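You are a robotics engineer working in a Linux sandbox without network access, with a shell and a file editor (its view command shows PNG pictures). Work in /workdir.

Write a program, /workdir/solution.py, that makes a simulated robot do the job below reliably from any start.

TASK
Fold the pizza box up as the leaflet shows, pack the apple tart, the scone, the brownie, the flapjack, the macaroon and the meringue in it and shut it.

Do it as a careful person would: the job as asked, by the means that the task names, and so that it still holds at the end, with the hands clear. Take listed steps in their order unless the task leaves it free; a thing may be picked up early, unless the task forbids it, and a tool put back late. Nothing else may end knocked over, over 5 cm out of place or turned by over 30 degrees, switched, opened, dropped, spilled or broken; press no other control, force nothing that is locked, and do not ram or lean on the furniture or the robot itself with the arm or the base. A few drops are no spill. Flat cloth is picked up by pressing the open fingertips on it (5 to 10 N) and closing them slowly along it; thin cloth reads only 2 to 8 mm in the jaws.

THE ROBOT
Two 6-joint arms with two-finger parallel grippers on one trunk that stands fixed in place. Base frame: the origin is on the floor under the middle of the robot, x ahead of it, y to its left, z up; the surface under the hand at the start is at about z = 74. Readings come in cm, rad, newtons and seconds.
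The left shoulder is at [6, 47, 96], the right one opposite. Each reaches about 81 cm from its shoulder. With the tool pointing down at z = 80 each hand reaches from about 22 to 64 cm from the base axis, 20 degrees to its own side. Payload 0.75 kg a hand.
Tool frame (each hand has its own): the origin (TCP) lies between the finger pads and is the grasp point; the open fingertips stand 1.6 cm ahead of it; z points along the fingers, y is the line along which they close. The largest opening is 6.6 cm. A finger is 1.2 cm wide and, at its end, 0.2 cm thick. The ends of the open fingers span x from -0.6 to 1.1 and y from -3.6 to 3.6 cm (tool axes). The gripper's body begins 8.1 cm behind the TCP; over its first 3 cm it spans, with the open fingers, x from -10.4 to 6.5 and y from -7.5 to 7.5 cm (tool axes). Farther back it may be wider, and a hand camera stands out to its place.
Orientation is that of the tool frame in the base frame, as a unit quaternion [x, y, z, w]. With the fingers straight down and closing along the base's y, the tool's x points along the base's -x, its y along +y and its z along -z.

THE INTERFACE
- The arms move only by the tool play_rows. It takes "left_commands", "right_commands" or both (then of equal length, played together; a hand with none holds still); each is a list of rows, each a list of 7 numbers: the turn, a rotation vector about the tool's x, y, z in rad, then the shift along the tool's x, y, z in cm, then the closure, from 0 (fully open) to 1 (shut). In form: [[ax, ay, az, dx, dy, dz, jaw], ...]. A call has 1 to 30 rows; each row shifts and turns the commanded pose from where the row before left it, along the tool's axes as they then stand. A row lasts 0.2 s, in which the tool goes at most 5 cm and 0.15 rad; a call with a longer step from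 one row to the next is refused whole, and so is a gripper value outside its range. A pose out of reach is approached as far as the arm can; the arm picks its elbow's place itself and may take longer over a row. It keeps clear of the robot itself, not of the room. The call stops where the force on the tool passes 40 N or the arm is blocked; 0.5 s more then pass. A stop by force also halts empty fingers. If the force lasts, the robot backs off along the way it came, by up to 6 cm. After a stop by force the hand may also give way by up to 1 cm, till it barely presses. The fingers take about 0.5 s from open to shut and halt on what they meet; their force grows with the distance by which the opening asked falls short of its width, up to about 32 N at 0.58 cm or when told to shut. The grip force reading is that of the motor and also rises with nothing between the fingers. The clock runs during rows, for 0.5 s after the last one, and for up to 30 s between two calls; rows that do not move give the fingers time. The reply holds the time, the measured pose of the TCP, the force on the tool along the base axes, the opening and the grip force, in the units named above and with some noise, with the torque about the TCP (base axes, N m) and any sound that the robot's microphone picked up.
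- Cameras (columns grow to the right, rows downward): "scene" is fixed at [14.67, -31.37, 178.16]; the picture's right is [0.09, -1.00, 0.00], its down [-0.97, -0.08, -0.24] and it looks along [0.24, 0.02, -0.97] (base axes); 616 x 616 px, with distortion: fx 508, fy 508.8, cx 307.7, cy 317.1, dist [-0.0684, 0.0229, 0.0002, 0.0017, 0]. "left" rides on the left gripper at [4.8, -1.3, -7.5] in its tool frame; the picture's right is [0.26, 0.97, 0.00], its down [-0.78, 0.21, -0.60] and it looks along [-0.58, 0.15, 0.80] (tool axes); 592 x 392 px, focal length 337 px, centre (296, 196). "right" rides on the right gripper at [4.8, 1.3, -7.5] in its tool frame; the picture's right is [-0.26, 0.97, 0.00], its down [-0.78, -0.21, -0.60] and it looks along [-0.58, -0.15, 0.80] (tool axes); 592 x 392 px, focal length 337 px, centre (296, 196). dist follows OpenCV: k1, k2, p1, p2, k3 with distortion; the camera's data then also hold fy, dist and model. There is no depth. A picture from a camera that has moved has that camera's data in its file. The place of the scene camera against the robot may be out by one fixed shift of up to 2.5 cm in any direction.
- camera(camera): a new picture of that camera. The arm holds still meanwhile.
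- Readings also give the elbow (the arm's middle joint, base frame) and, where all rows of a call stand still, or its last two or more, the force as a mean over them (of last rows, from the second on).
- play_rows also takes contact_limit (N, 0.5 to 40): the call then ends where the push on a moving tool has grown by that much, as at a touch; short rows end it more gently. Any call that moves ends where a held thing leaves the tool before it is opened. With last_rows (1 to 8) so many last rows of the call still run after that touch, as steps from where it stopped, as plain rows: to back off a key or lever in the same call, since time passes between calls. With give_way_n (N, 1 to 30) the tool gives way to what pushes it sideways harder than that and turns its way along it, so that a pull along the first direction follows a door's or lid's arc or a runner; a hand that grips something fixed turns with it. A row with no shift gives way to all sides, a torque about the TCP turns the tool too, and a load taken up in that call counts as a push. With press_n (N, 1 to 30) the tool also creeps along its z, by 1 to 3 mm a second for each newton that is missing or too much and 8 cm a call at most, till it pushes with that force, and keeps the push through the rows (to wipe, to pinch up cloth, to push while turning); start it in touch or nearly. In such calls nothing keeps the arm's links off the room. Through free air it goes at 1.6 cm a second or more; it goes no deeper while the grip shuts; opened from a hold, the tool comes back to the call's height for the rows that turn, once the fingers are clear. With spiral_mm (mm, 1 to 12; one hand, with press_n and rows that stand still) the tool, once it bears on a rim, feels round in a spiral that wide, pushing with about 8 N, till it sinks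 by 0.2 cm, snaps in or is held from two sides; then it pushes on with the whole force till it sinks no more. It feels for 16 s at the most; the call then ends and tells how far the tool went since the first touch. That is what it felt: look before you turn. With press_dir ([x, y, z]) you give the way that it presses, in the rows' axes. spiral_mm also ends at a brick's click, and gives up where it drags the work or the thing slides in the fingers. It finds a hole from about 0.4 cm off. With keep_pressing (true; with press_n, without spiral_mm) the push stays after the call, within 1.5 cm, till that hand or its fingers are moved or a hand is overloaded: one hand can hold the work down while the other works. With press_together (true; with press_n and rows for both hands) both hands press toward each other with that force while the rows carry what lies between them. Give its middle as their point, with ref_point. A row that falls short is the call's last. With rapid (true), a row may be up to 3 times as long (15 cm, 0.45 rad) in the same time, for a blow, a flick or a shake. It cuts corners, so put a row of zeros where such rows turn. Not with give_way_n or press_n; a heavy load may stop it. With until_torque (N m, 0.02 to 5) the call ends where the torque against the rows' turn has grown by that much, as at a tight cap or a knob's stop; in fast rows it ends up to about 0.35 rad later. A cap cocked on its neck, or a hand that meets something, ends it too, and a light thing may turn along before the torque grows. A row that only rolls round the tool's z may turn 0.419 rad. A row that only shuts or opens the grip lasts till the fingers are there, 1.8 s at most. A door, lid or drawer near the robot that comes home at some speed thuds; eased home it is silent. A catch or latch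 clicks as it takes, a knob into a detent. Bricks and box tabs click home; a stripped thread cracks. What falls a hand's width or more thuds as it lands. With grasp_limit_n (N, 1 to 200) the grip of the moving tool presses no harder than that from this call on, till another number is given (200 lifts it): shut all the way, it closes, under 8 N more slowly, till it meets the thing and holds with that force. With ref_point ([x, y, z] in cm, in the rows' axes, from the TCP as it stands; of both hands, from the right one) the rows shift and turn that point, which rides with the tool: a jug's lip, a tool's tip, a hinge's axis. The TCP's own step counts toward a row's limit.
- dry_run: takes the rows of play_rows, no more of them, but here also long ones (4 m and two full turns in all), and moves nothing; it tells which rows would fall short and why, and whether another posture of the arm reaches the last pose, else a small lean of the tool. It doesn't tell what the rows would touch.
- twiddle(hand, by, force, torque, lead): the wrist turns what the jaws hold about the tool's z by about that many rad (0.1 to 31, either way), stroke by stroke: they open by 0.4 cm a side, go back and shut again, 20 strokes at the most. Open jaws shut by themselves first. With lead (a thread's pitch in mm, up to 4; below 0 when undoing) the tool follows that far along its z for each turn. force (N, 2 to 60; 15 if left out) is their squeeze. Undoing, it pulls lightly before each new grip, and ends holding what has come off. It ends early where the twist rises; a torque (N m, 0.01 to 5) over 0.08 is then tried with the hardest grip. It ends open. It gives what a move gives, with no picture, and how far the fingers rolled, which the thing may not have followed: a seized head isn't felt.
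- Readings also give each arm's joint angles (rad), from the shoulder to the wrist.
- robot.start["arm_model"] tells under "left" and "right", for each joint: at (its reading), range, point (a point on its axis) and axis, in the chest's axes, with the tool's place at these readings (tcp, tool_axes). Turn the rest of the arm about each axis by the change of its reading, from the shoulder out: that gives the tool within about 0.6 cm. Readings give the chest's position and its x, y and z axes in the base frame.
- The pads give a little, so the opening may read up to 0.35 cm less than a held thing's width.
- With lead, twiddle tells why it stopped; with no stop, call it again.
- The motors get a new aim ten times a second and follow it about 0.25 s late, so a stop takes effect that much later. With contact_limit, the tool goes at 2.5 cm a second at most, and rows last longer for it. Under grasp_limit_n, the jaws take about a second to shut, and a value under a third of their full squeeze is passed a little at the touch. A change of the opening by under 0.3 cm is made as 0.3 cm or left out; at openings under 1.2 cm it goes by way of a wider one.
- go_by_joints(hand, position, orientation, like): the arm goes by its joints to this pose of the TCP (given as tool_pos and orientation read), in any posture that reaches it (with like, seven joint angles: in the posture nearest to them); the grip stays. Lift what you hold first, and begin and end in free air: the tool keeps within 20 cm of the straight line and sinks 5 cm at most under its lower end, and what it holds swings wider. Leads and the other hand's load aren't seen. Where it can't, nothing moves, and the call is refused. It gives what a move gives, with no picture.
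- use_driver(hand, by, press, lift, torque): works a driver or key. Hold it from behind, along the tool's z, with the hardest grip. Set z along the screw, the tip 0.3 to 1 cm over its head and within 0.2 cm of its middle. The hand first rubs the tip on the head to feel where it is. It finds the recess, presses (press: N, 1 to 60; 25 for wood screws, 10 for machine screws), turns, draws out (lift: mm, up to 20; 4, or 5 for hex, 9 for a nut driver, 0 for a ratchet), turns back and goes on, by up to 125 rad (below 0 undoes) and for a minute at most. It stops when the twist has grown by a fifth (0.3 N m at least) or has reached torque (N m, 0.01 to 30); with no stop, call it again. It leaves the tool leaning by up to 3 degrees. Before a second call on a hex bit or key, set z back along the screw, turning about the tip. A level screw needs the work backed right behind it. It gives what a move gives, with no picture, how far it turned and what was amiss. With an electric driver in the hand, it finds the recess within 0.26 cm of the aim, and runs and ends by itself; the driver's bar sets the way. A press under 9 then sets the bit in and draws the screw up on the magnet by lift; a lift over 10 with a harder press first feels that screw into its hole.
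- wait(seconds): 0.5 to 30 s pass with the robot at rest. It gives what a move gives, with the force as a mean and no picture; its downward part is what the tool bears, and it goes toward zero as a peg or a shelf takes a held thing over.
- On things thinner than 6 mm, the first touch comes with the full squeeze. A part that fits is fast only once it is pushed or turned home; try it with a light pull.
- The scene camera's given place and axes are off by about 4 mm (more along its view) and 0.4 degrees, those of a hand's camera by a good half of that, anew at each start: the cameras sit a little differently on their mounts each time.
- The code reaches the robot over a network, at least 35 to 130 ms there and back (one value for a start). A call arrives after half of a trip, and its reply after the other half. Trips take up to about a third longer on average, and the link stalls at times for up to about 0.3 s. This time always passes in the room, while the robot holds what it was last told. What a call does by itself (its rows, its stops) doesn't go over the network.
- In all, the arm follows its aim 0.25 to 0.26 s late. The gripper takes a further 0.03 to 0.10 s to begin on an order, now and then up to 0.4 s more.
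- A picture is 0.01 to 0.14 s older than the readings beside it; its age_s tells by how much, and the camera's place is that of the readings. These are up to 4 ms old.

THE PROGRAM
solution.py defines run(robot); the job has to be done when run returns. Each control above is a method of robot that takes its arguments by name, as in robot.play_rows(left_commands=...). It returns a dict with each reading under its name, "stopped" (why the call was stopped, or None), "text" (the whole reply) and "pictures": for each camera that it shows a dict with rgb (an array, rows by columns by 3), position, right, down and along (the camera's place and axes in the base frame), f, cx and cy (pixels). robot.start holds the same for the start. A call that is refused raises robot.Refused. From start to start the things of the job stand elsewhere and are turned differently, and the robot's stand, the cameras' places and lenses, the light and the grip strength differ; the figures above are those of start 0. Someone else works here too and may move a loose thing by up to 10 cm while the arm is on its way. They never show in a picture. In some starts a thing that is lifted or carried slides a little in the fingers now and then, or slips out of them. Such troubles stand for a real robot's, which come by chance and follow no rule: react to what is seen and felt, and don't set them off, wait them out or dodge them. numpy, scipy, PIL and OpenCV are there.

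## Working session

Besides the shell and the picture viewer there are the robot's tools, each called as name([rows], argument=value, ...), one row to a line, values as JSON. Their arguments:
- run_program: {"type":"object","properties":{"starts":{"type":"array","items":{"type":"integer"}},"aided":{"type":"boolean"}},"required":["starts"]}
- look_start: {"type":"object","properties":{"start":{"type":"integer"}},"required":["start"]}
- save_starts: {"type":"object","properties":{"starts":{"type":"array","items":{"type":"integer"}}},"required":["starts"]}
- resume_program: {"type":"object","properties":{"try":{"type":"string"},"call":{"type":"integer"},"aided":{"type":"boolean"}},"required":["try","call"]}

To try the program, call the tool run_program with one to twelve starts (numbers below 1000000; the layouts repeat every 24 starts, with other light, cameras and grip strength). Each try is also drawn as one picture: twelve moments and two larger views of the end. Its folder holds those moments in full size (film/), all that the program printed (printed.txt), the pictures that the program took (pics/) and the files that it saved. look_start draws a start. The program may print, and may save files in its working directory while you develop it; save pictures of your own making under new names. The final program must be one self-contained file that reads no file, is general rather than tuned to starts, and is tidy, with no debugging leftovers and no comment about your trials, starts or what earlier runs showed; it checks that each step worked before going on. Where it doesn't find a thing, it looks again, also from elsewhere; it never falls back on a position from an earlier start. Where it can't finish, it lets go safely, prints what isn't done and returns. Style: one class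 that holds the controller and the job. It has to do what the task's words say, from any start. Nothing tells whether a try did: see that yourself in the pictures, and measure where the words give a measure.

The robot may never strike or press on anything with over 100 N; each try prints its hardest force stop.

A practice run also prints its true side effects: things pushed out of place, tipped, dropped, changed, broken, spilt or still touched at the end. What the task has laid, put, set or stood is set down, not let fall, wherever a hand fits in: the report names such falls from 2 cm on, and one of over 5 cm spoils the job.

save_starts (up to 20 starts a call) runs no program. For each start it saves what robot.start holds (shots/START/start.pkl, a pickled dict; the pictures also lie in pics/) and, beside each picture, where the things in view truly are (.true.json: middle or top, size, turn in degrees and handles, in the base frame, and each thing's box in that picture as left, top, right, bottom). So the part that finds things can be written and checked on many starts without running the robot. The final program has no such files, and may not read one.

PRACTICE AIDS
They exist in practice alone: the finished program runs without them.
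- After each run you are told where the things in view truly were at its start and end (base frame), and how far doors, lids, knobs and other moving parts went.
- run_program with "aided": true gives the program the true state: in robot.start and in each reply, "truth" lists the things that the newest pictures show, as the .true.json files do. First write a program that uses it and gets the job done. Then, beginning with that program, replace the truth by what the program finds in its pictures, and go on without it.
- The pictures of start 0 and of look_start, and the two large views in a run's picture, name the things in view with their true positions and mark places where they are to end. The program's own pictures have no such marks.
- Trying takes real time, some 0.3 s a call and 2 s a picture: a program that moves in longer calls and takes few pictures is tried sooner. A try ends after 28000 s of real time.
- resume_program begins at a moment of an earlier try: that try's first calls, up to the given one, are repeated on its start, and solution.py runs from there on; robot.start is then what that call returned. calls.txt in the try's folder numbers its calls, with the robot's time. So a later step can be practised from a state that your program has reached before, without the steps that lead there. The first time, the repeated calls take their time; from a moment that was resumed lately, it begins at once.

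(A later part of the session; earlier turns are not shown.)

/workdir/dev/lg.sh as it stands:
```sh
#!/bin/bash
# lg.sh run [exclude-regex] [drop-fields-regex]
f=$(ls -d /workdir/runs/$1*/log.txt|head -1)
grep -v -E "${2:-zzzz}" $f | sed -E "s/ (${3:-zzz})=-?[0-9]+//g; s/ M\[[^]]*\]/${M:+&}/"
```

```bash
cd /workdir; for s in 2 16; do echo "=== $s"; dev/lg.sh 083_start$s "calibrate|level|slid|rolled |astride|gripped|lift |ear [0-9]|down inset|pinched|carried" "Rbe|Lbe" | sed -E 's/F\[[^]]*\] \[[^]]*\]\[[^]]*\] //' | cut -c1-140 | awk '/mark cal/,/mark creased/'; done
```

```text
=== 2
== mark cal at call 30, t=59.4
33 LOOK1 q 0.80 err [-0.07 -0.07] -0.1 
-- prise right side 0.0 t=64
46 pinch b -0.56: op 5.69/17 box 44.8,-36.0,187.9 
63 off: op 6.58/0 box 44.9,-35.9,188.5 Rs=22
66 LOOK2 q 0.58 err [-0.12 -0.16] -0.2 Rs=21/22
-- prise right side 20.7 t=108
76 pinch b -0.65: op 5.09/6 box 44.7,-35.9,188.7 Rs=22
88 off: op 6.60/0 box 44.8,-35.9,188.5 Rs=38
91 LOOK3 q 0.64 err [-0.19 -0.1 ] -0.3 Rs=40/38
-- fold_over right side 39.7 157 45 t=146
99 folded: op 1.78/0 box 44.7,-35.9,188.7 Rs=120
102 off: op 6.60/0 box 44.8,-35.9,188.6 Rs=66
105 LOOK4 q 0.66 err [-0.07  0.03] -0.5 Rs=65/66
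-- fold_over right side 65.3 157 45 t=170
113 fold 157 held 132: op 1.66/4 box 44.7,-35.9,188.7 Rs=142 Rfe=-16
  [114] STOP row 3: the force on the tool passed its limit at 48 N (the readings ar
114 fold 157 held 132: op 0.82/4 box 44.7,-35.9,188.7 Rs=142 Rfe=-17
115 folded: op 0.82/4 box 44.7,-35.9,188.7 Rs=140 Rfe=-12
118 off: op 6.60/0 box 45.0,-35.9,188.2 Rs=81 Rfe=-5
121 LOOK5 q 0.69 err [-0.13 -0.3 ] 0.4 Rs=79/81
-- fold_over right side 79.2 160 45 t=199
129 fold 160 held 149: op 1.87/9 box 44.8,-35.9,188.4 Rs=156 Rfe=-59
130 fold 160 held 156: op 1.46/19 box 44.8,-35.9,188.5 Rs=162 Rfe=-79
132 folded: op 1.49/19 box 44.8,-35.9,188.5 Rs=162 Rfe=-79
135 off: op 6.60/0 box 44.8,-35.9,188.5 Rs=95 Rfe=-43
138 LOOK6 q 0.64 err [-0.01 -0.1 ] -0.1 Rs=93/95
146 LOOK7 q 0.65 err [-0.03 -0.04] -0.1 Rs=90/93
149 LOOK8 q 0.70 err [-0.01  0.08] 0.0 
-- prise left side 0.0 t=246
161 pinch b -0.14: op 5.38/13 box 42.2,-43.7,180.5 Rs=93
172 off: op 6.60/0 box 41.8,-43.7,180.8 Rs=93 Ls=4
175 LOOK9 q 0.77 err [ 0.04 -0.01] -0.0 Ls=1/4
-- prise left side 1.4 t=280
186 pinch b -0.15: op 5.40/12 box 42.0,-43.7,180.5 Rs=93 Ls=3
202 off: op 6.58/0 box 41.8,-43.7,180.7 Rs=93 Ls=24
205 LOOK10 q 0.77 err [-0.01  0.07] -0.1 Ls=24/24
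-- prise left side 23.9 t=319
215 pinch b -0.04: op 6.00/5 box 41.9,-43.7,180.8 Rs=93 Ls=24
227 off: op 6.60/0 box 41.3,-43.8,181.1 Rs=93 Ls=35
230 LOOK11 q 0.82 err [ 0.01 -0.05] -0.1 Ls=37/35
-- fold_over left side 36.8 157 45 t=354
238 folded: op 1.70/0 box 41.3,-43.8,181.1 Rs=93 Ls=124
241 off: op 6.60/0 box 41.1,-43.8,181.4 Rs=93 Ls=68
244 LOOK12 q 0.80 err [ 0.03 -0.  ] -0.1 Ls=69/68
-- fold_over left side 69.5 157 45 t=376
254 fold 157 held 138: op 2.02/8 box 41.0,-43.8,181.4 Rs=93 Ls=141 Lfe=-8
255 fold 157 held 142: op 1.32/9 box 41.0,-43.8,181.4 Rs=93 Ls=144 Lfe=-17
257 folded: op 0.79/9 box 41.0,-43.8,181.4 Rs=93 Ls=148 Lfe=-28
260 off: op 6.41/0 box 40.9,-43.8,181.4 Rs=93 Ls=86 Lfe=-10
263 LOOK13 q 0.59 err [0.33 0.  ] -0.1 Ls=95/86
   CHEAT left side 95 -> 86
== mark sides at call 264, t=408.1
267 LOOK14 q 0.83 err [-0.02 -0.01] 0.0 Rfe=-42/-43 Rs=93/93
277 off: op 2.47/0 box 40.8,-44.0,179.8 Rs=87 Ls=86 Rfe=85 Lfe=-10
281 LOOK15 q 0.74 err [-0.    0.06] -0.2 Rfe=86/85 Rs=87/87
285 LOOK16 q 0.81 err [-0.02 -0.05] -0.2 Lfe=-11/-10 Ls=89/86
295 off: op 2.47/0 box 40.9,-44.2,179.9 Rs=87 Ls=86 Rfe=85 Lfe=85
298 LOOK17 q 0.72 err [-0.02 -0.09] -0.5 Lfe=83/85 Ls=88/86
== mark ears at call 299, t=487.8
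302 LOOK18 q 0.66 err [-0.02  0.03] -0.9 
-- prise inner wall 0.0 t=490
315 pinch b -0.54: op 5.71/20 box 40.9,-44.2,179.8 Rs=87 Ls=86 Rfe=85 Lfe=85
332 off: op 6.55/0 box 40.8,-44.3,179.8 Rs=87 Ls=86 Rfe=85 Iw=17 Lfe=85
335 LOOK19 q 0.71 err [-0.02  0.12] -0.6 Iw=18/17
-- prise inner wall 17.6 t=533
346 pinch b -0.52: op 5.45/9 box 40.8,-44.3,179.7 Rs=87 Ls=86 Rfe=85 Iw=17 Lfe=85
358 off: op 6.55/0 box 40.7,-44.8,179.9 Rs=87 Ls=86 Rfe=84 Iw=30 Lfe=85
361 LOOK20 q 0.79 err [-0.08  0.08] -0.6 Iw=33/30
-- prise inner wall 33.3 t=570
371 pinch b -0.64: op 4.49/3 box 40.7,-44.8,179.9 Rs=87 Ls=86 Wt=3 Rfe=84 Iw=37 Lfe=85
378 off: op 6.60/0 box 40.6,-45.2,179.9 Rs=87 Ls=86 Rfe=84 Iw=43 Lfe=85
381 LOOK21 q 0.81 err [-0.01  0.12] -0.6 Iw=47/43
-- crease_wall_top 18 t=597
406 off: op 4.46/0 box 40.6,-46.3,179.4 Rs=87 Ls=86 Wt=16 Rfe=84 Iw=43 Lfe=84
409 LOOK22 q 0.77 err [-0.11  0.06] -0.5 Iw=12/43
-- crease_wall_top 19 t=637
434 off: op 4.54/0 box 40.6,-46.8,179.4 Rs=87 Ls=86 Wt=39 Rfe=84 Iw=43 Lfe=84
437 LOOK23 q 0.73 err [-0.08  0.1 ] -0.4 Iw=35/43
-- fold_over wall top 83.3 158 t=677
445 fold 158 held 150: op 2.26/0 box 40.5,-46.6,179.2 Rs=87 Ls=86 Wt=78 Rfe=85 Iw=82 Lfe=85
446 fold 158 held 160: op 1.68/0 box 40.4,-46.6,179.4 Rs=87 Ls=86 Wt=83 Rfe=88 Iw=85 Lfe=88
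447 folded: op 1.68/0 box 40.4,-46.6,179.4 Rs=87 Ls=86 Wt=83 Rfe=88 Iw=85 Lfe=88
450 off: op 6.48/0 box 40.4,-46.6,179.4 Rs=87 Ls=86 Wt=46 Rfe=85 Iw=47 Lfe=85
453 LOOK24 q 0.83 err [-0.05  0.05] -0.5 Iw=45/47
-- prise front wall 0.0 t=703
465 pinch b -0.37: op 5.76/18 box 40.4,-46.6,179.4 Rs=87 Ls=86 Wt=82 Rfe=85 Iw=47 Lfe=85
  [480] STOP row 3: the force on the tool passed its limit at 40 N (the readings ar
482 off: op 6.60/0 box 40.3,-47.4,179.4 Rs=87 Fw=22 Ls=85 Wt=50 Rfe=85 Iw=48 Lfe=85
485 LOOK25 q 0.79 err [-0.05  0.14] -0.5 Fw=26/22 Iw=42/48
-- prise front wall 26.0 t=745
495 pinch b -0.62: op 4.92/5 box 40.3,-47.4,179.4 Rs=87 Fw=33 Ls=85 Wt=51 Rfe=85 Iw=48 Lfe=85
  [498] STOP row 5: the held thing left the tool; the commanded pose is now the mea
504 off: op 6.60/0 box 40.4,-48.2,179.1 Rs=87 Fw=46 Ls=84 Wt=43 Rfe=85 Iw=38 Lfe=85
507 LOOK26 q 0.83 err [-0.06 -0.07] -0.5 Fw=45/46 Iw=30/38
== mark creased at call 508, t=778.5
=== 16
== mark cal at call 28, t=49.0
31 LOOK1 q 0.92 err [-0.02  0.  ] -0.1 
-- prise right side 0.0 t=53
45 pinch b -0.47: op 5.35/18 box 52.1,-33.7,176.4 
  [59] STOP row 4: the held thing left the tool; the commanded pose is now the mea
62 off: op 6.57/0 box 52.2,-33.7,176.6 Rs=20
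65 LOOK2 q 0.92 err [0.02 0.08] 0.1 Rs=19/20
-- prise right side 18.8 t=100
77 pinch b -0.39: op 5.48/8 box 52.1,-33.7,176.8 Rs=21
89 off: op 6.60/0 box 52.1,-33.7,177.0 Rs=37
92 LOOK3 q 0.91 err [0.07 0.09] -0.2 Rs=36/37
-- fold_over right side 35.9 157 45 t=140
100 folded: op 1.58/0 box 52.1,-33.7,177.0 Rs=121
103 off: op 6.60/0 box 52.2,-33.7,177.0 Rs=66
106 LOOK4 q 0.89 err [0.   0.05] -0.3 Rs=67/66
-- fold_over right side 66.8 157 45 t=163
114 fold 157 held 145: op 1.95/15 box 52.1,-33.7,177.0 Rfe=-28 Rs=148
115 fold 157 held 155: op 1.39/4 box 52.1,-33.7,177.0 Rfe=-68 Rs=158
117 folded: op 1.39/6 box 52.1,-33.7,177.0 Rfe=-69 Rs=158
120 off: op 6.60/0 box 52.2,-33.7,177.0 Rfe=-37 Rs=92
123 LOOK5 q 0.77 err [0.05 0.07] 0.1 Rs=90/92
131 LOOK6 q 0.76 err [0.07 0.03] -0.0 Rs=88/90
135 LOOK7 q 0.89 err [0.04 0.08] 0.2 
-- prise left side 0.0 t=216
146 pinch b -0.16: op 5.51/15 box 42.5,-43.9,180.5 Rs=90
158 off: op 6.57/0 box 42.1,-43.9,180.3 Rs=90 Ls=6
161 LOOK8 q 0.91 err [0.06 0.04] -0.0 Ls=9/6
-- prise left side 8.9 t=251
174 pinch b -0.23: op 5.48/14 box 42.2,-43.8,180.2 Rs=90 Ls=6
  [185] STOP row 2: the force on the tool passed its limit at 40 N (the readings ar
187 off: op 6.60/0 box 41.9,-43.8,180.0 Rs=90 Ls=25
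190 LOOK9 q 0.87 err [ 0.19 -0.06] -0.1 Ls=31/25
-- prise left side 30.6 t=291
201 pinch b -0.51: op 5.08/7 box 42.0,-43.8,180.0 Rs=90 Ls=25
213 off: op 6.57/0 box 41.6,-43.9,180.3 Rs=90 Ls=40
216 LOOK10 q 0.91 err [0.17 0.08] -0.1 Ls=43/40
-- fold_over left side 43.0 157 45 t=328
226 folded: op 1.88/0 box 41.6,-43.9,180.3 Rs=90 Ls=126
229 off: op 6.60/0 box 41.3,-43.9,180.3 Rs=90 Ls=69
232 LOOK11 q 0.90 err [0.15 0.02] -0.0 Ls=71/69
-- fold_over left side 71.5 157 45 t=353
241 fold 157 held 144: op 2.05/8 box 40.6,-44.0,181.5 Rs=90 Ls=139 Lfe=-7
242 fold 157 held 147: op 1.65/8 box 40.6,-44.0,181.5 Rs=90 Ls=143 Lfe=-14
244 folded: op 1.45/9 box 40.6,-44.0,181.5 Rs=90 Ls=146 Lfe=-21
247 off: op 6.60/0 box 40.5,-44.0,181.5 Rs=90 Ls=85 Lfe=-6
250 LOOK12 q 0.83 err [0.24 0.01] -0.3 Ls=86/85
-- fold_over left side 85.6 160 45 t=384
260 fold 160 held 145: op 2.31/8 box 40.4,-44.0,181.5 Rs=90 Ls=147 Lfe=-23
261 fold 160 held 149: op 1.62/9 box 40.3,-44.0,181.5 Rs=90 Ls=150 Lfe=-33
263 folded: op 1.16/8 box 40.3,-44.0,181.5 Rs=90 Ls=159 Lfe=-65
266 off: op 6.53/0 box 40.2,-44.0,181.7 Rs=90 Ls=92 Lfe=-32
269 LOOK13 q 0.75 err [0.04 0.09] -0.2 Ls=91/92
== mark sides at call 270, t=417.2
274 LOOK14 q 0.81 err [0.08 0.04] -0.1 Rfe=-36/-36 Rs=91/90
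284 off: op 2.48/0 box 39.9,-44.3,180.0 Rfe=85 Rs=88 Ls=92 Lfe=-32
288 LOOK15 q 0.82 err [0.   0.09] -0.2 Rfe=85/85 Rs=89/88
292 LOOK16 q 0.87 err [-0.07  0.06] 0.1 Lfe=-33/-32 Ls=94/92
302 off: op 2.48/0 box 40.0,-44.4,180.3 Rfe=85 Rs=88 Ls=88 Lfe=85
305 LOOK17 q 0.81 err [-0.02  0.04] 0.1 Lfe=87/85 Ls=89/88
== mark ears at call 306, t=506.3
309 LOOK18 q 0.89 err [0.01 0.05] -0.2 
-- prise inner wall 0.0 t=509
321 pinch b -0.35: op 5.78/17 box 40.0,-44.4,180.3 Rfe=85 Rs=88 Ls=88 Lfe=85
338 off: op 6.60/0 box 40.0,-44.7,180.3 Rfe=85 Rs=88 Iw=15 Ls=88 Lfe=85
341 LOOK19 q 0.88 err [-0.02  0.05] 0.1 Iw=17/15
-- prise inner wall 16.9 t=554
352 pinch b -0.49: op 5.74/9 box 40.0,-44.7,180.3 Rfe=85 Rs=88 Iw=15 Ls=88 Lfe=85
364 off: op 6.60/0 box 39.9,-45.1,180.6 Rfe=84 Rs=88 Iw=27 Ls=88 Lfe=85
367 LOOK20 q 0.87 err [-0.01  0.07] -0.1 Iw=30/27
-- prise inner wall 30.1 t=591
377 pinch b -0.51: op 5.02/3 box 39.9,-45.1,180.6 Rfe=84 Rs=88 Wt=2 Iw=29 Ls=88 Lfe=85
384 off: op 6.60/0 box 39.8,-45.4,180.3 Rfe=84 Rs=88 Wt=3 Iw=40 Ls=88 Lfe=85
387 LOOK21 q 0.89 err [-0.05  0.13] 0.2 Iw=46/40
-- crease_wall_top 18 t=621
414 off: op 4.49/0 box 39.7,-46.2,180.2 Rfe=84 Rs=88 Wt=24 Iw=41 Ls=88 Lfe=85
417 LOOK22 q 0.82 err [-0.01  0.17] -0.0 Iw=18/41
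-- fold_over wall top 66.0 152 t=664
425 fold 152 held 147: op 2.28/0 box 39.7,-46.2,180.2 Rfe=84 Rs=88 Wt=55 Iw=96 Ls=88 Lfe=85
426 fold 152 held 156: op 1.91/0 box 39.7,-46.2,180.2 Rfe=84 Rs=88 Wt=58 Iw=101 Ls=88 Lfe=85
427 folded: op 2.08/0 box 39.7,-46.2,180.2 Rfe=84 Rs=88 Wt=54 Iw=101 Ls=88 Lfe=85
430 off: op 6.60/0 box 39.7,-46.2,180.3 Rfe=84 Rs=88 Wt=30 Iw=56 Ls=88 Lfe=85
433 LOOK23 q 0.87 err [-0.01  0.16] -0.1 Iw=39/56
-- prise front wall 0.0 t=691
445 pinch b -0.38: op 6.01/16 box 39.7,-46.2,180.3 Rfe=84 Rs=88 Wt=38 Iw=60 Ls=88 Lfe=85
462 off: op 6.47/0 box 39.7,-46.7,180.2 Rfe=85 Rs=88 Wt=30 Iw=57 Fw=22 Ls=87 Lfe=85
465 LOOK24 q 0.89 err [-0.01  0.08] -0.1 Fw=21/22 Iw=39/57
-- prise front wall 20.8 t=736
477 pinch b -0.66: op 5.21/6 box 39.7,-46.7,180.2 Rfe=85 Rs=88 Wt=30 Iw=57 Fw=28 Ls=87 Lfe=85
490 off: op 6.57/0 box 39.6,-46.9,180.2 Rfe=85 Rs=86 Wt=31 Iw=45 Fw=52 Ls=86 Lfe=85
493 LOOK25 q 0.89 err [ 0.1  -0.03] -0.1 Fw=51/52 Iw=25/45
== mark creased at call 494, t=777.1
```

```bash
cd /workdir; ls; ls src tmp dev; wc -l src/*.py; cat dev/lg.sh; cat build.py; cat tmp/e.py
```

```text
build.py
dev
pics
runs
shots
solution.py
src
start0
tmp
dev:
V.py
kin.py
lg.sh
lib0.py
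lib1.py
mont.py
vis0.py

src:
a_head.py
b_ctrl.py
c_see.py
d_fold.py
dev.py

tmp:
H.py
L.py
a.png
bun.pkl
bun.py
bun2.py
c_job_old2.py
c_job_old3.py
cal.pkl
cal1.py
cal2.py
cal3.py
collect.py
e.py
fr.py
id.py
lc.py
leaf.png
lid.py
m.png
m0.png
m1.png
m14.png
m2.png
m21.png
m3.png
m5.png
mos.npy
mos.py
mos2.py
old_c_job.py
old_d_pack.py
one.py
pack.py
pv.py
rb.py
ref.npy
src_old1
src_old2
src_old3
src_old4
t.py
tuck.py
v.png
  299 src/a_head.py
  155 src/b_ctrl.py
  255 src/c_see.py
  404 src/d_fold.py
  104 src/dev.py
 1217 total
#!/bin/bash
# lg.sh run [exclude-regex] [drop-fields-regex]
f=$(ls -d /workdir/runs/$1*/log.txt|head -1)
grep -v -E "${2:-zzzz}" $f | sed -E "s/ (${3:-zzz})=-?[0-9]+//g; s/ M\[[^]]*\]/${M:+&}/"
"""build.py experiment.py [run_dir mark]"""
import sys,glob,base64,pickle
src=''.join(open(f).read() for f in sorted(glob.glob('/workdir/src/[a-z]_*.py')))
if sys.argv[1]=='final':
    src+=open('/workdir/src/run.py').read()
else:
    st=None
    if len(sys.argv)>2:
        raw=open(glob.glob(f'/workdir/runs/{sys.argv[2]}*/mark_{sys.argv[3]}.pkl')[0],'rb').read(); st=base64.b64encode(raw).decode()
        print('resume call',pickle.loads(raw)[0])
    src+=open('/workdir/src/dev.py').read()+f'STATE={st!r}\n'+open(sys.argv[1]).read()
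open('/workdir/solution.py','w').write(src); compile(src,'solution.py','exec')
def run(robot):
    d=make(robot)
    try:
        begin(d); d.mark('cal')
        d.fold_sides(); d.mark('sides')
        d.fold_ears('front',82,152); d.mark('ears')
        d.crease_front(); d.mark('creased')
        d.lock_front(); d.mark('front')
        d.move_box('right side',42,-42,180)
        d.fold_ears('back',85,156); d.mark('backears')
        for n in ('right wing','left wing'): d.stand_up(n,90,160)
        d.stand_up('flap',62,124,35); d.mark('flap')
    except Unfinished as e: log('UNFINISHED',e); print(e)
    d.park('right'); d.keep(d.view('scene'),kind='scene'); log('time',d.reading['time'])
```

```bash
cd /workdir; cat src/a_head.py src/b_ctrl.py
```

```text
"""Folds a pizza box from its flat blank, packs six pastries in it and shuts it."""
import itertools
import math
from typing import NamedTuple

import cv2
import numpy as np
from scipy import ndimage, optimize
from scipy.spatial.transform import Rotation

TABLE = 74.0
CARD = 0.3
WALL_TOP = 0.67
OPEN = 6.6              # widest opening of the jaws
TIP = 1.6               # the fingertips stand this far ahead of the TCP
HANDS = ("left", "right")
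X, Y, UP = np.eye(3)
NEAR = (0 * X, 2.5 * X, -2.5 * X, 2.5 * Y, -2.5 * Y)
WORK_PLACE = 42, -44, 180       # where the box is folded (x, y, yaw): all its creases are in the right arm's reach
# The way of the fingertip that rolls the inner wall in: how far it is past the front wall's crease and over the table,
# the opening, the hand's lean and the push.
ROLL_IN = ((-0.3, 6.9, 6.6, 20, 0), (0.9, 6.6, 6.1, 20, 0), (1.9, 6.4, 5.5, 20, 0), (2.9, 6.2, 5.0, 20, 0),
           (3.9, 6.0, 4.5, 20, 0), (5.2, 5.6, 4.4, 20, 0), (6.3, 5.1, 4.4, 20, 1), (7.2, 4.7, 4.4, 20, 2),
           (8.0, 4.2, 4.4, 20, 3), (8.6, 3.6, 4.3, 20, 4), (8.9, 2.9, 4.0, 17, 4), (8.2, 2.1, 3.3, 13, 3),
           (7.5, 1.6, 2.5, 10, 2), (6.8, 1.3, 1.7, 5, 1), (6.0, 1.3, 0.9, 0, 0))
DOWN = np.diag([-1.0, 1.0, -1.0])

UPPER_ARM, FOREARM, HAND, ELBOW_OFFSET = 30.594, 30.0, 19.97, 0.1974
JOINT_RANGE = np.array([[-3.054, 3.054], [-1.815, 1.222], [0.035, 3.107],
                        [-3.054, 3.054], [-1.833, 2.199], [-3.054, 3.054]])
JOINT_LAG = np.array([1.5, 11.0, 7.0, 3.0, 3.0, 3.5]) * 1e-3    # rad by which friction holds each joint back
JOINT_GIVE = np.array([11.0, 3.2, 5.2, 12.0, 5.5, 15.0]) * 1e-3  # rad by which each yields to 1 N m
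FLANGE = np.array([[0.0, 0, 1], [0, 1, 0], [-1, 0, 0]])
# How far an arm may be from its model: the joints' zeros, the shoulder's place and tilt, the camera's place and turn.
ARM_DOUBT = np.array([0.02] * 3 + [0.06] * 3 + [0.7, 0.7, 0.3] + [0.006] * 2 + [0.15] * 3 + [0.004] * 3)


def vec(*values):
    return np.array(values, float)


def unit(v):
    return v / np.linalg.norm(v)


def sind(degrees):
    return math.sin(math.radians(degrees))


def cosd(degrees):
    return math.cos(math.radians(degrees))


def spin(rotation_vector):
    return cv2.Rodrigues(np.asarray(rotation_vector, float))[0]


def turn(axis, degrees):
    return spin(axis * math.radians(degrees))


def rotvec(matrix):
    return Rotation.from_matrix(matrix).as_rotvec()


def wrap(degrees, period=360):
    return (degrees + period / 2) % period - period / 2


def heading(v):
    return math.degrees(math.atan2(v[1], v[0]))


def mirror(hand):
    return 1 if hand == "right" else -1


def shoulder(hand):
    return vec(6, -47 * mirror(hand), 96)


def forward_kinematics(q, hand):
    m, pitch = mirror(hand), q[1] + q[2] - math.pi / 2
    waist = spin(UP * m * q[0])
    wrist = shoulder(hand) + waist @ vec(UPPER_ARM * math.sin(q[1] + ELBOW_OFFSET) + FOREARM * math.cos(pitch), 0,
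                                         UPPER_ARM * math.cos(q[1] + ELBOW_OFFSET) - FOREARM * math.sin(pitch))
    axes = waist @ spin(Y * pitch) @ spin(X * m * q[3]) @ spin(Y * q[4]) @ spin(X * m * q[5]) @ FLANGE
    return wrist + HAND * axes[:, 2], axes


def inverse_kinematics(place, axes, hand, near=None):
    """Joint angles for a tool pose, nearest to `near`; None where the wrist is out of reach."""
    m, wrist = mirror(hand), place - HAND * axes[:, 2] - shoulder(hand)
    waist, radius, span = math.atan2(wrist[1], wrist[0]), math.hypot(*wrist[:2]), np.linalg.norm(wrist)
    if not 2 < span < UPPER_ARM + FOREARM - 1e-3:
        return None
    lean = math.atan2(radius, wrist[2]) - math.acos((UPPER_ARM ** 2 + span ** 2 - FOREARM ** 2) / (2 * UPPER_ARM * span))
    pitch = math.atan2(UPPER_ARM * math.cos(lean) - wrist[2], radius - UPPER_ARM * math.sin(lean))
    rest = (spin(UP * waist) @ spin(Y * pitch)).T @ axes @ FLANGE.T
    q = vec(m * waist, lean - ELBOW_OFFSET, pitch - lean + ELBOW_OFFSET + math.pi / 2,
            m * math.atan2(rest[1, 0], -rest[2, 0]), math.acos(np.clip(rest[0, 0], -1, 1)),
            m * math.atan2(rest[0, 1], rest[0, 2]))
    if near is None:
        return q
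    postures = [q, q * vec(1, 1, 1, 1, -1, 1) + vec(0, 0, 0, math.pi, 0, math.pi)]
    for posture in postures:
        posture[[3, 5]] += 2 * math.pi * np.round((near - posture)[[3, 5]] / (2 * math.pi))
    return min(postures, key=lambda posture: np.abs(posture - near).sum())


def true_pose(q, hand, errors):
    """Where the tool is at these joint readings on an arm with these errors."""
    (place, axes), tilt = forward_kinematics(q + errors[:6], hand), spin(vec(*errors[9:11], 0))
    return shoulder(hand) + errors[6:9] + tilt @ (place - shoulder(hand)), tilt @ axes


def joint_margin(q):
    return -1.0 if q is None else float(np.minimum(q - JOINT_RANGE[:, 0], JOINT_RANGE[:, 1] - q).min())


def gravity_sag(q):
    """How far the shoulder and the elbow come to rest below their command."""
    pitch = q[1] + q[2] - math.pi / 2
    from_elbow = FOREARM * math.cos(pitch) + 10 * math.cos(pitch + q[4])
    return vec(0, 4.5e-4 * (UPPER_ARM * math.sin(q[1] + ELBOW_OFFSET) + from_elbow), 2e-4 * from_elbow, 0, 0, 0)


def joint_strain(q, hand, push):
    """How far the joints yield when the fingertips push with this force (N)."""
    def work(angles):
        place, axes = forward_kinematics(angles, hand)
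        return (place + TIP * axes[:, 2]) @ push / 100

    if not push.any():
        return np.zeros(6)
    return JOINT_GIVE * vec(*((work(q + 1e-4 * one) - work(q)) / 1e-4 for one in np.eye(6)))


PARKED = {"left": (vec(32, 35, 100), DOWN), "right": (vec(24, -76, 104), turn(UP, -60) @ DOWN)}


def aim(place, axes, opening=None, push=0.0):
    """A waypoint: the pose of the TCP, the opening (None keeps it) and the fingertips' push (a number: downward)."""
    return place, axes, opening, -UP * push if np.isscalar(push) else push


class Panel(NamedTuple):
    """A part of the flat blank, in the box's frame: x to its right side, y toward the lid."""
    parent: str
    crease: tuple       # a point on the crease by which it hangs on its parent
    out: float          # the heading from that crease across the panel
    outline: tuple

    @property
    def width(self):
        return float(((np.array(self.outline) - self.crease) @ vec(cosd(self.out), sind(self.out))).max())


def across(parent, *half):
    """A panel that spans the blank's middle line, from the right half of its outline."""
    return Panel(parent, (0, half[0][1]), math.copysign(90, half[-1][1] - half[0][1]),
                 (*half, *((-x, y) for x, y in half[::-1])))


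def pair(name, parent, crease, out, *outline):
    """A panel of the right half and its mirror image."""
    return {f"{side} {name}": Panel(parent.format(side), (sign * crease[0], crease[1]), 90 + sign * (out - 90),
                                    tuple((sign * x, y) for x, y in outline)) for side, sign in (("right", 1), ("left", -1))}


PANELS = {
    "base": across(None, (9.65, -10.17), (9.65, 10.16)),
    **pair("side", "base", (9.65, 0), 0, (9.65, -9.82), (14.65, -9.82), (14.65, 9.82), (9.65, 9.82)),
    **pair("front ear", "{} side", (9.65, -9.82), -90, (9.95, -9.82), (14.5, -9.82), (14.5, -13.9), (13.4, -15.85), (9.95, -15.85)),
    **pair("back ear", "{} side", (9.65, 9.82), 90, (9.95, 9.82), (14.5, 9.82), (14.5, 13.65), (13.4, 15.6), (9.95, 15.6)),
    "front wall": across("base", (9.8, -10.17), (9.8, -15.17)),
    "wall top": across("front wall", (9.4, -15.17), (9.4, -15.84)),
    "inner wall": across("wall top", (9.35, -15.84), (9.2, -20.7)),
    **pair("tab", "inner wall", (5.3, -20.7), -90, (3.6, -20.7), (7.1, -20.7), (6.9, -21.0), (3.8, -21.0)),
    "back wall": across("base", (9.7, 10.16), (9.7, 15.23)),
    "lid": across("back wall", (9.24, 15.23), (9.24, 34.6)),
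    **pair("wing", "lid", (9.24, 26.5), 0,
           (9.24, 15.7), (10.1, 16.0), (11.15, 16.8), (12.35, 18.3), (13.4, 20.35), (13.4, 32.2), (9.24, 33.8)),
    "flap": across("lid", (8.7, 34.6), (7.6, 38.68)),
}
SIDES, FRONT = ("right side", "left side"), ("front wall", "wall top", "inner wall")


def panel_frames(angles):
    """For each panel the turn and the shift that take it from the flat blank to its folded place."""
    frames = {"base": (np.eye(3), np.zeros(3))}
    for name, (parent, crease, out, _) in list(PANELS.items())[1:]:
        hinge, fold = vec(*crease, CARD / 2), turn(vec(sind(out), -cosd(out), 0), angles[name])
        axes, shift = frames[parent]
        frames[name] = axes @ fold, shift + axes @ (hinge - fold @ hinge)
    return frames


def hanging_on(creases):
    """For each panel, whether it moves with one of these creases."""
    moves = {None: False}
    for name, panel in PANELS.items():
        moves[name] = name in creases or moves[panel.parent]
    return np.array([moves[name] for name in PANELS])


def panel_edges(outline):
    """The start, the end and the outward normal of each edge of an outline."""
    corners = np.array([(*corner, 0) for corner in outline], float)
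    ends = np.roll(corners, -1, axis=0)
    normals = np.cross(ends - corners, UP) / np.linalg.norm(ends - corners, axis=1, keepdims=True)
    return corners, ends, normals * np.sign(np.sum(normals * (corners - corners.mean(0)), axis=1, keepdims=True))


def rim_points(spacing=0.5):
    """Points along the edges of all panels: the panel's number, the place and the outward normal of each."""
    points = [(number, start + (end - start) * part, normal) for number, panel in enumerate(PANELS.values())
              for start, end, normal in zip(*panel_edges(panel.outline))
              for count in [math.ceil(np.linalg.norm(end - start) / spacing)] for part in (np.arange(count) + 0.5) / count]
    return tuple(np.array(column) for column in zip(*points))


EDGES = {name: panel_edges(panel.outline) for name, panel in PANELS.items()}
RIM_PANEL, RIM_PLACE, RIM_NORMAL = rim_points()


def pinhole(picture):
    """The picture without its lens's distortion, as the logarithm of each colour."""
    f, centre = picture["f"], vec(picture["cx"], picture["cy"])
    rgb = np.ascontiguousarray(picture["rgb"], np.float32)
    if "dist" in picture:
        lens, plain = (np.array([[f, 0, centre[0]], [0, fy, centre[1]], [0, 0, 1]]) for fy in (picture["fy"], f))
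        rgb = cv2.undistort(rgb, lens, np.array(picture["dist"], float), None, plain)
    axes = Rotation.from_matrix(np.column_stack([picture[name] for name in ("right", "down", "along")])).as_matrix()
    return View(np.log(cv2.GaussianBlur(rgb, (0, 0), 0.8) + 6), np.array(picture["position"], float), axes, f, centre)


class View(NamedTuple):
    colours: np.ndarray
    place: np.ndarray
    axes: np.ndarray
    f: float
    centre: np.ndarray

    def pixels(self, points):
        local = (points - self.place) @ self.axes
        return self.centre + self.f * local[..., :2] / np.maximum(local[..., 2:], 0.5)

    def rays(self, pixels):
        rays = np.concatenate([(pixels - self.centre) / self.f, np.ones_like(pixels[..., :1])], axis=-1) @ self.axes.T
        return rays / np.linalg.norm(rays, axis=-1, keepdims=True)

    def seen_from(self, axes, origin):
        """The same view with the camera's place given in another frame."""
        return self._replace(place=(self.place - origin) @ axes, axes=axes.T @ self.axes)


class Fit(NamedTuple):
    """The box as one picture shows it, and the edge points that were found: on the box, in the picture, and their normals."""
    pose: tuple
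    angles: dict
    quality: float
    points: np.ndarray
    pixels: np.ndarray
    normals: np.ndarray


def sample(image, pixels):
    pixels = pixels.astype(np.float32)
    return cv2.remap(image, pixels[..., 0], pixels[..., 1], cv2.INTER_LINEAR, borderValue=[math.nan] * 4)


class Pastry(NamedTuple):
    spot: np.ndarray
    round: bool
    length: float
    width: float
    yaw: float

    def distance(self, point):
        """How far a point lies from the pastry's rim, seen from above."""
        local = np.abs(turn(UP, -self.yaw) @ (point - self.spot))[:2]
        if self.round:
            return float(np.linalg.norm(local)) - self.width / 2
        return float(np.linalg.norm(np.maximum(local - (self.length / 2, self.width / 2), 0)))


class Unfinished(Exception):
    """A step of the job could not be done."""


class PizzaBoxJob:

    def __init__(self, robot):
        self.robot = robot
        self.clicks = 0
        self.centre, self.yaw, self.angles = vec(45, -30, TABLE), 0.0, dict.fromkeys(PANELS, 0.0)
        self.scene_error = np.zeros(3)
        self.start_arms()

    # ---------------------------------------------------------------- the arms

    def start_arms(self):
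        self.reading = self.robot.start
        self.closure = dict.fromkeys(HANDS, 0.0)
        self.errors = {hand: np.zeros(len(ARM_DOUBT)) for hand in HANDS}
        self.drag = {hand: np.zeros(6) for hand in HANDS}       # which way each joint last moved
        self.goal, self.command, self.was, self.mount = {}, {}, {}, {}
        for hand in HANDS:
            place, axes = self.read_pose(hand)
            self.mount[hand] = pinhole(self.reading["pictures"][hand]).seen_from(axes, place)
            self.was[hand] = self.joints(hand)
            self.rebase(hand)

    def read_pose(self, hand):
        return (np.array(self.reading[hand + "_tool_pos"], float),
                Rotation.from_quat(self.reading[hand + "_orientation"]).as_matrix())

    def joints(self, hand="right"):
        listed = np.delete(np.array(self.reading[hand + "_joint angles"], float), 2)
        exact = inverse_kinematics(*self.read_pose(hand), hand, listed)
        return listed if exact is None or np.abs(exact - listed).max() > 0.03 else exact

    def pose(self, hand="right"):
        return true_pose(self.joints(hand), hand, self.errors[hand])

    def fingertip(self, finger, hand="right"):
        place, axes = self.pose(hand)
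        return place + axes @ vec(0, finger * self.opening(hand) / 2, TIP)

    def opening(self, hand="right"):
        return self.reading[hand + "_opening"]

    def force(self, hand="right"):
        return np.array(self.reading.get(hand + "_mean force", self.reading[hand + "_wrist_force"]), float)

    def posture(self, place, axes, hand="right", near=None):
        """The joint readings at which the tool truly has this pose, or None."""
        errors = self.errors[hand]
        tilt = spin(vec(*errors[9:11], 0))
        q = inverse_kinematics(shoulder(hand) + (place - shoulder(hand) - errors[6:9]) @ tilt, tilt.T @ axes, hand,
                               None if near is None else near + errors[:6])
        return None if q is None else q - errors[:6]

    def solve(self, place, axes, hand, near=None):
        q = self.posture(place, axes, hand, near)
        if q is None:
            raise Unfinished("a place is out of the arm's reach")
        return q

    def strain(self, q, hand, push):
        return joint_strain(q + self.errors[hand][:6], hand, push)

    def command_for(self, q, hand):
        """The pose to command so that the soft joints come to rest at q."""
        return forward_kinematics(q - gravity_sag(q) + JOINT_LAG * self.drag[hand], hand)

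    def rebase(self, hand):
        """Takes a free hand's measured pose as the start of its next move."""
        q = self.joints(hand)
        told = inverse_kinematics(*self.command[hand], hand, q) if hand in self.command else None
        if told is not None:
            stood = np.abs(q - self.was[hand]) < 0.006
            self.drag[hand] = np.where(stood, np.clip((told + gravity_sag(q) - q) / JOINT_LAG, -1, 1), self.drag[hand])
        self.goal[hand] = (*self.pose(hand), np.zeros(3))
        self.command[hand] = self.command_for(q, hand)

    def feel(self, hand="right"):
        """Takes a pressing hand's measured pose and push as the start of its next move.

        Returns by how much the joints' command lies beyond what these two explain."""
        q, push = self.joints(hand), -self.force(hand)
        self.goal[hand] = (*self.pose(hand), push)
        told = inverse_kinematics(*self.command[hand], hand, q)
        return np.zeros(6) if told is None else told - q - self.strain(q, hand, push)

    def move(self, *waypoints, hand="right", step=3.0, swing=6.5, loaded=False, bias=None, **options):
        """Goes through the waypoints by at most step cm and swing degrees a row; tells whether nothing stopped it.

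        A loaded hand goes on from where it was told to be, a free one from where it is."""
        if not loaded:
            self.rebase(hand)
        (place, axes, push), sent, closure = self.goal[hand], self.command[hand], self.closure[hand]
        self.was[hand] = self.joints(hand)
        q = self.solve(place, axes, hand, self.was[hand])
        strained = q + self.strain(q, hand, push)
        rows, states = [], []
        for to_place, to_axes, opening, to_push in waypoints:
            to_closure = closure if opening is None else float(np.clip(1 - opening / OPEN, 0, 1))
            twist = rotvec(axes.T @ to_axes)
            count = math.ceil(max(np.linalg.norm(to_place - place) / step, math.degrees(np.linalg.norm(twist)) / swing,
                                  np.linalg.norm(to_push - push) / 8, 0.5) - 1e-6)
            for part in np.arange(1, count + 1) / count:
                goal = place + (to_place - place) * part, axes @ spin(twist * part), push + (to_push - push) * part
                q, before = self.solve(*goal[:2], hand, q), strained
                strained = q + self.strain(q, hand, goal[2])
                self.drag[hand] = np.clip(self.drag[hand] + (strained - before) / 0.003, -1, 1)
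                command = self.command_for(strained, hand) if bias is None else forward_kinematics(strained + bias, hand)
                jaw = closure + (to_closure - closure) * part
                roll, way = rotvec(sent[1].T @ command[1]), command[0] - sent[0]
                pieces = math.ceil(max(np.linalg.norm(roll) / 0.148, np.linalg.norm(way) / 4.9, 1))
                for _ in range(pieces):
                    rows.append([float(v) for v in (*(roll / pieces), *(sent[1].T @ way / pieces), jaw)])
                    sent = sent[0] + way / pieces, sent[1] @ spin(roll / pieces)
                    states.append((goal, sent, jaw, self.drag[hand]))
            place, axes, push, closure = to_place, to_axes, to_push, to_closure
        for first in range(0, len(rows), 30):
            batch = rows[first:first + 30]
            self.reading = self.robot.play_rows(**{hand + "_commands": batch}, **options)
            self.goal[hand], self.command[hand], self.closure[hand], self.drag[hand] = states[first + len(batch) - 1]
            self.clicks += self.reading["text"].count("click")
            if self.reading["stopped"] or "out of reach" in self.reading["text"]:
                self.goal[hand], self.command[hand] = (*self.pose(hand), np.zeros(3)), self.read_pose(hand)
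                self.drag[hand] = np.clip(gravity_sag(self.joints(hand)) / JOINT_LAG, -1, 1)
                if self.closure[hand] < 1:
                    self.closure[hand] = float(np.clip(1 - self.opening(hand) / OPEN, 0, 1))
                return False
        return True

    def settle(self, place, axes, hand="right", opening=None, within=0.15, **options):
        """Goes to a pose in free air and corrects what the joints fall short by."""
        for _ in range(3):
            self.move(aim(place, axes, opening), hand=hand, **options)
            if (np.linalg.norm(self.fingertip(0, hand) - place - TIP * axes[:, 2]) < within
                    and np.linalg.norm(rotvec(self.pose(hand)[1].T @ axes)) < 0.015):
                return

    def shift(self, by, hand="right", opening=None, **options):
        place, axes = self.goal[hand][:2] if options.get("loaded") else self.pose(hand)
        return self.move(aim(place + by, axes, opening), hand=hand, **options)

    def grip(self, opening, hand="right", **options):
        place, axes, push = self.goal[hand]
        return self.move(aim(place, axes, opening, push), hand=hand, loaded=True, **options)

    def pause(self, seconds):
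        self.reading = self.robot.wait(seconds=seconds)

    def travel(self, place, axes, hand="right", opening=None, floor=9.5):
        """Goes to a pose through the air, by the joints, with the TCP at least floor cm over the table."""
        now, now_axes = self.pose(hand)
        start, end = (vec(*p[:2], max(p[2], TABLE + floor)) for p in (now, place))
        first, last = self.solve(start, now_axes, hand, self.joints(hand)), self.solve(end, axes, hand)
        way = [aim(start, now_axes)] if start[2] > now[2] + 0.1 else []
        count = math.ceil(max(np.abs(last - first).max() / 0.11, np.linalg.norm(end - start) / 3.5, 1))
        for part in np.arange(1, count + 1) / count:
            on_way, way_axes = true_pose(first + (last - first) * part, hand, self.errors[hand])
            on_way[2] = max(on_way[2], TABLE + floor)
            way.append(aim(on_way, way_axes, opening))
        return self.move(*way, aim(place, axes, opening), hand=hand, step=4.0, swing=7.5)

    def park(self, hand):
        """Takes a hand out of the other one's way and out of the scene camera's view of the work."""
        self.travel(*PARKED[hand], hand, floor=16)
```

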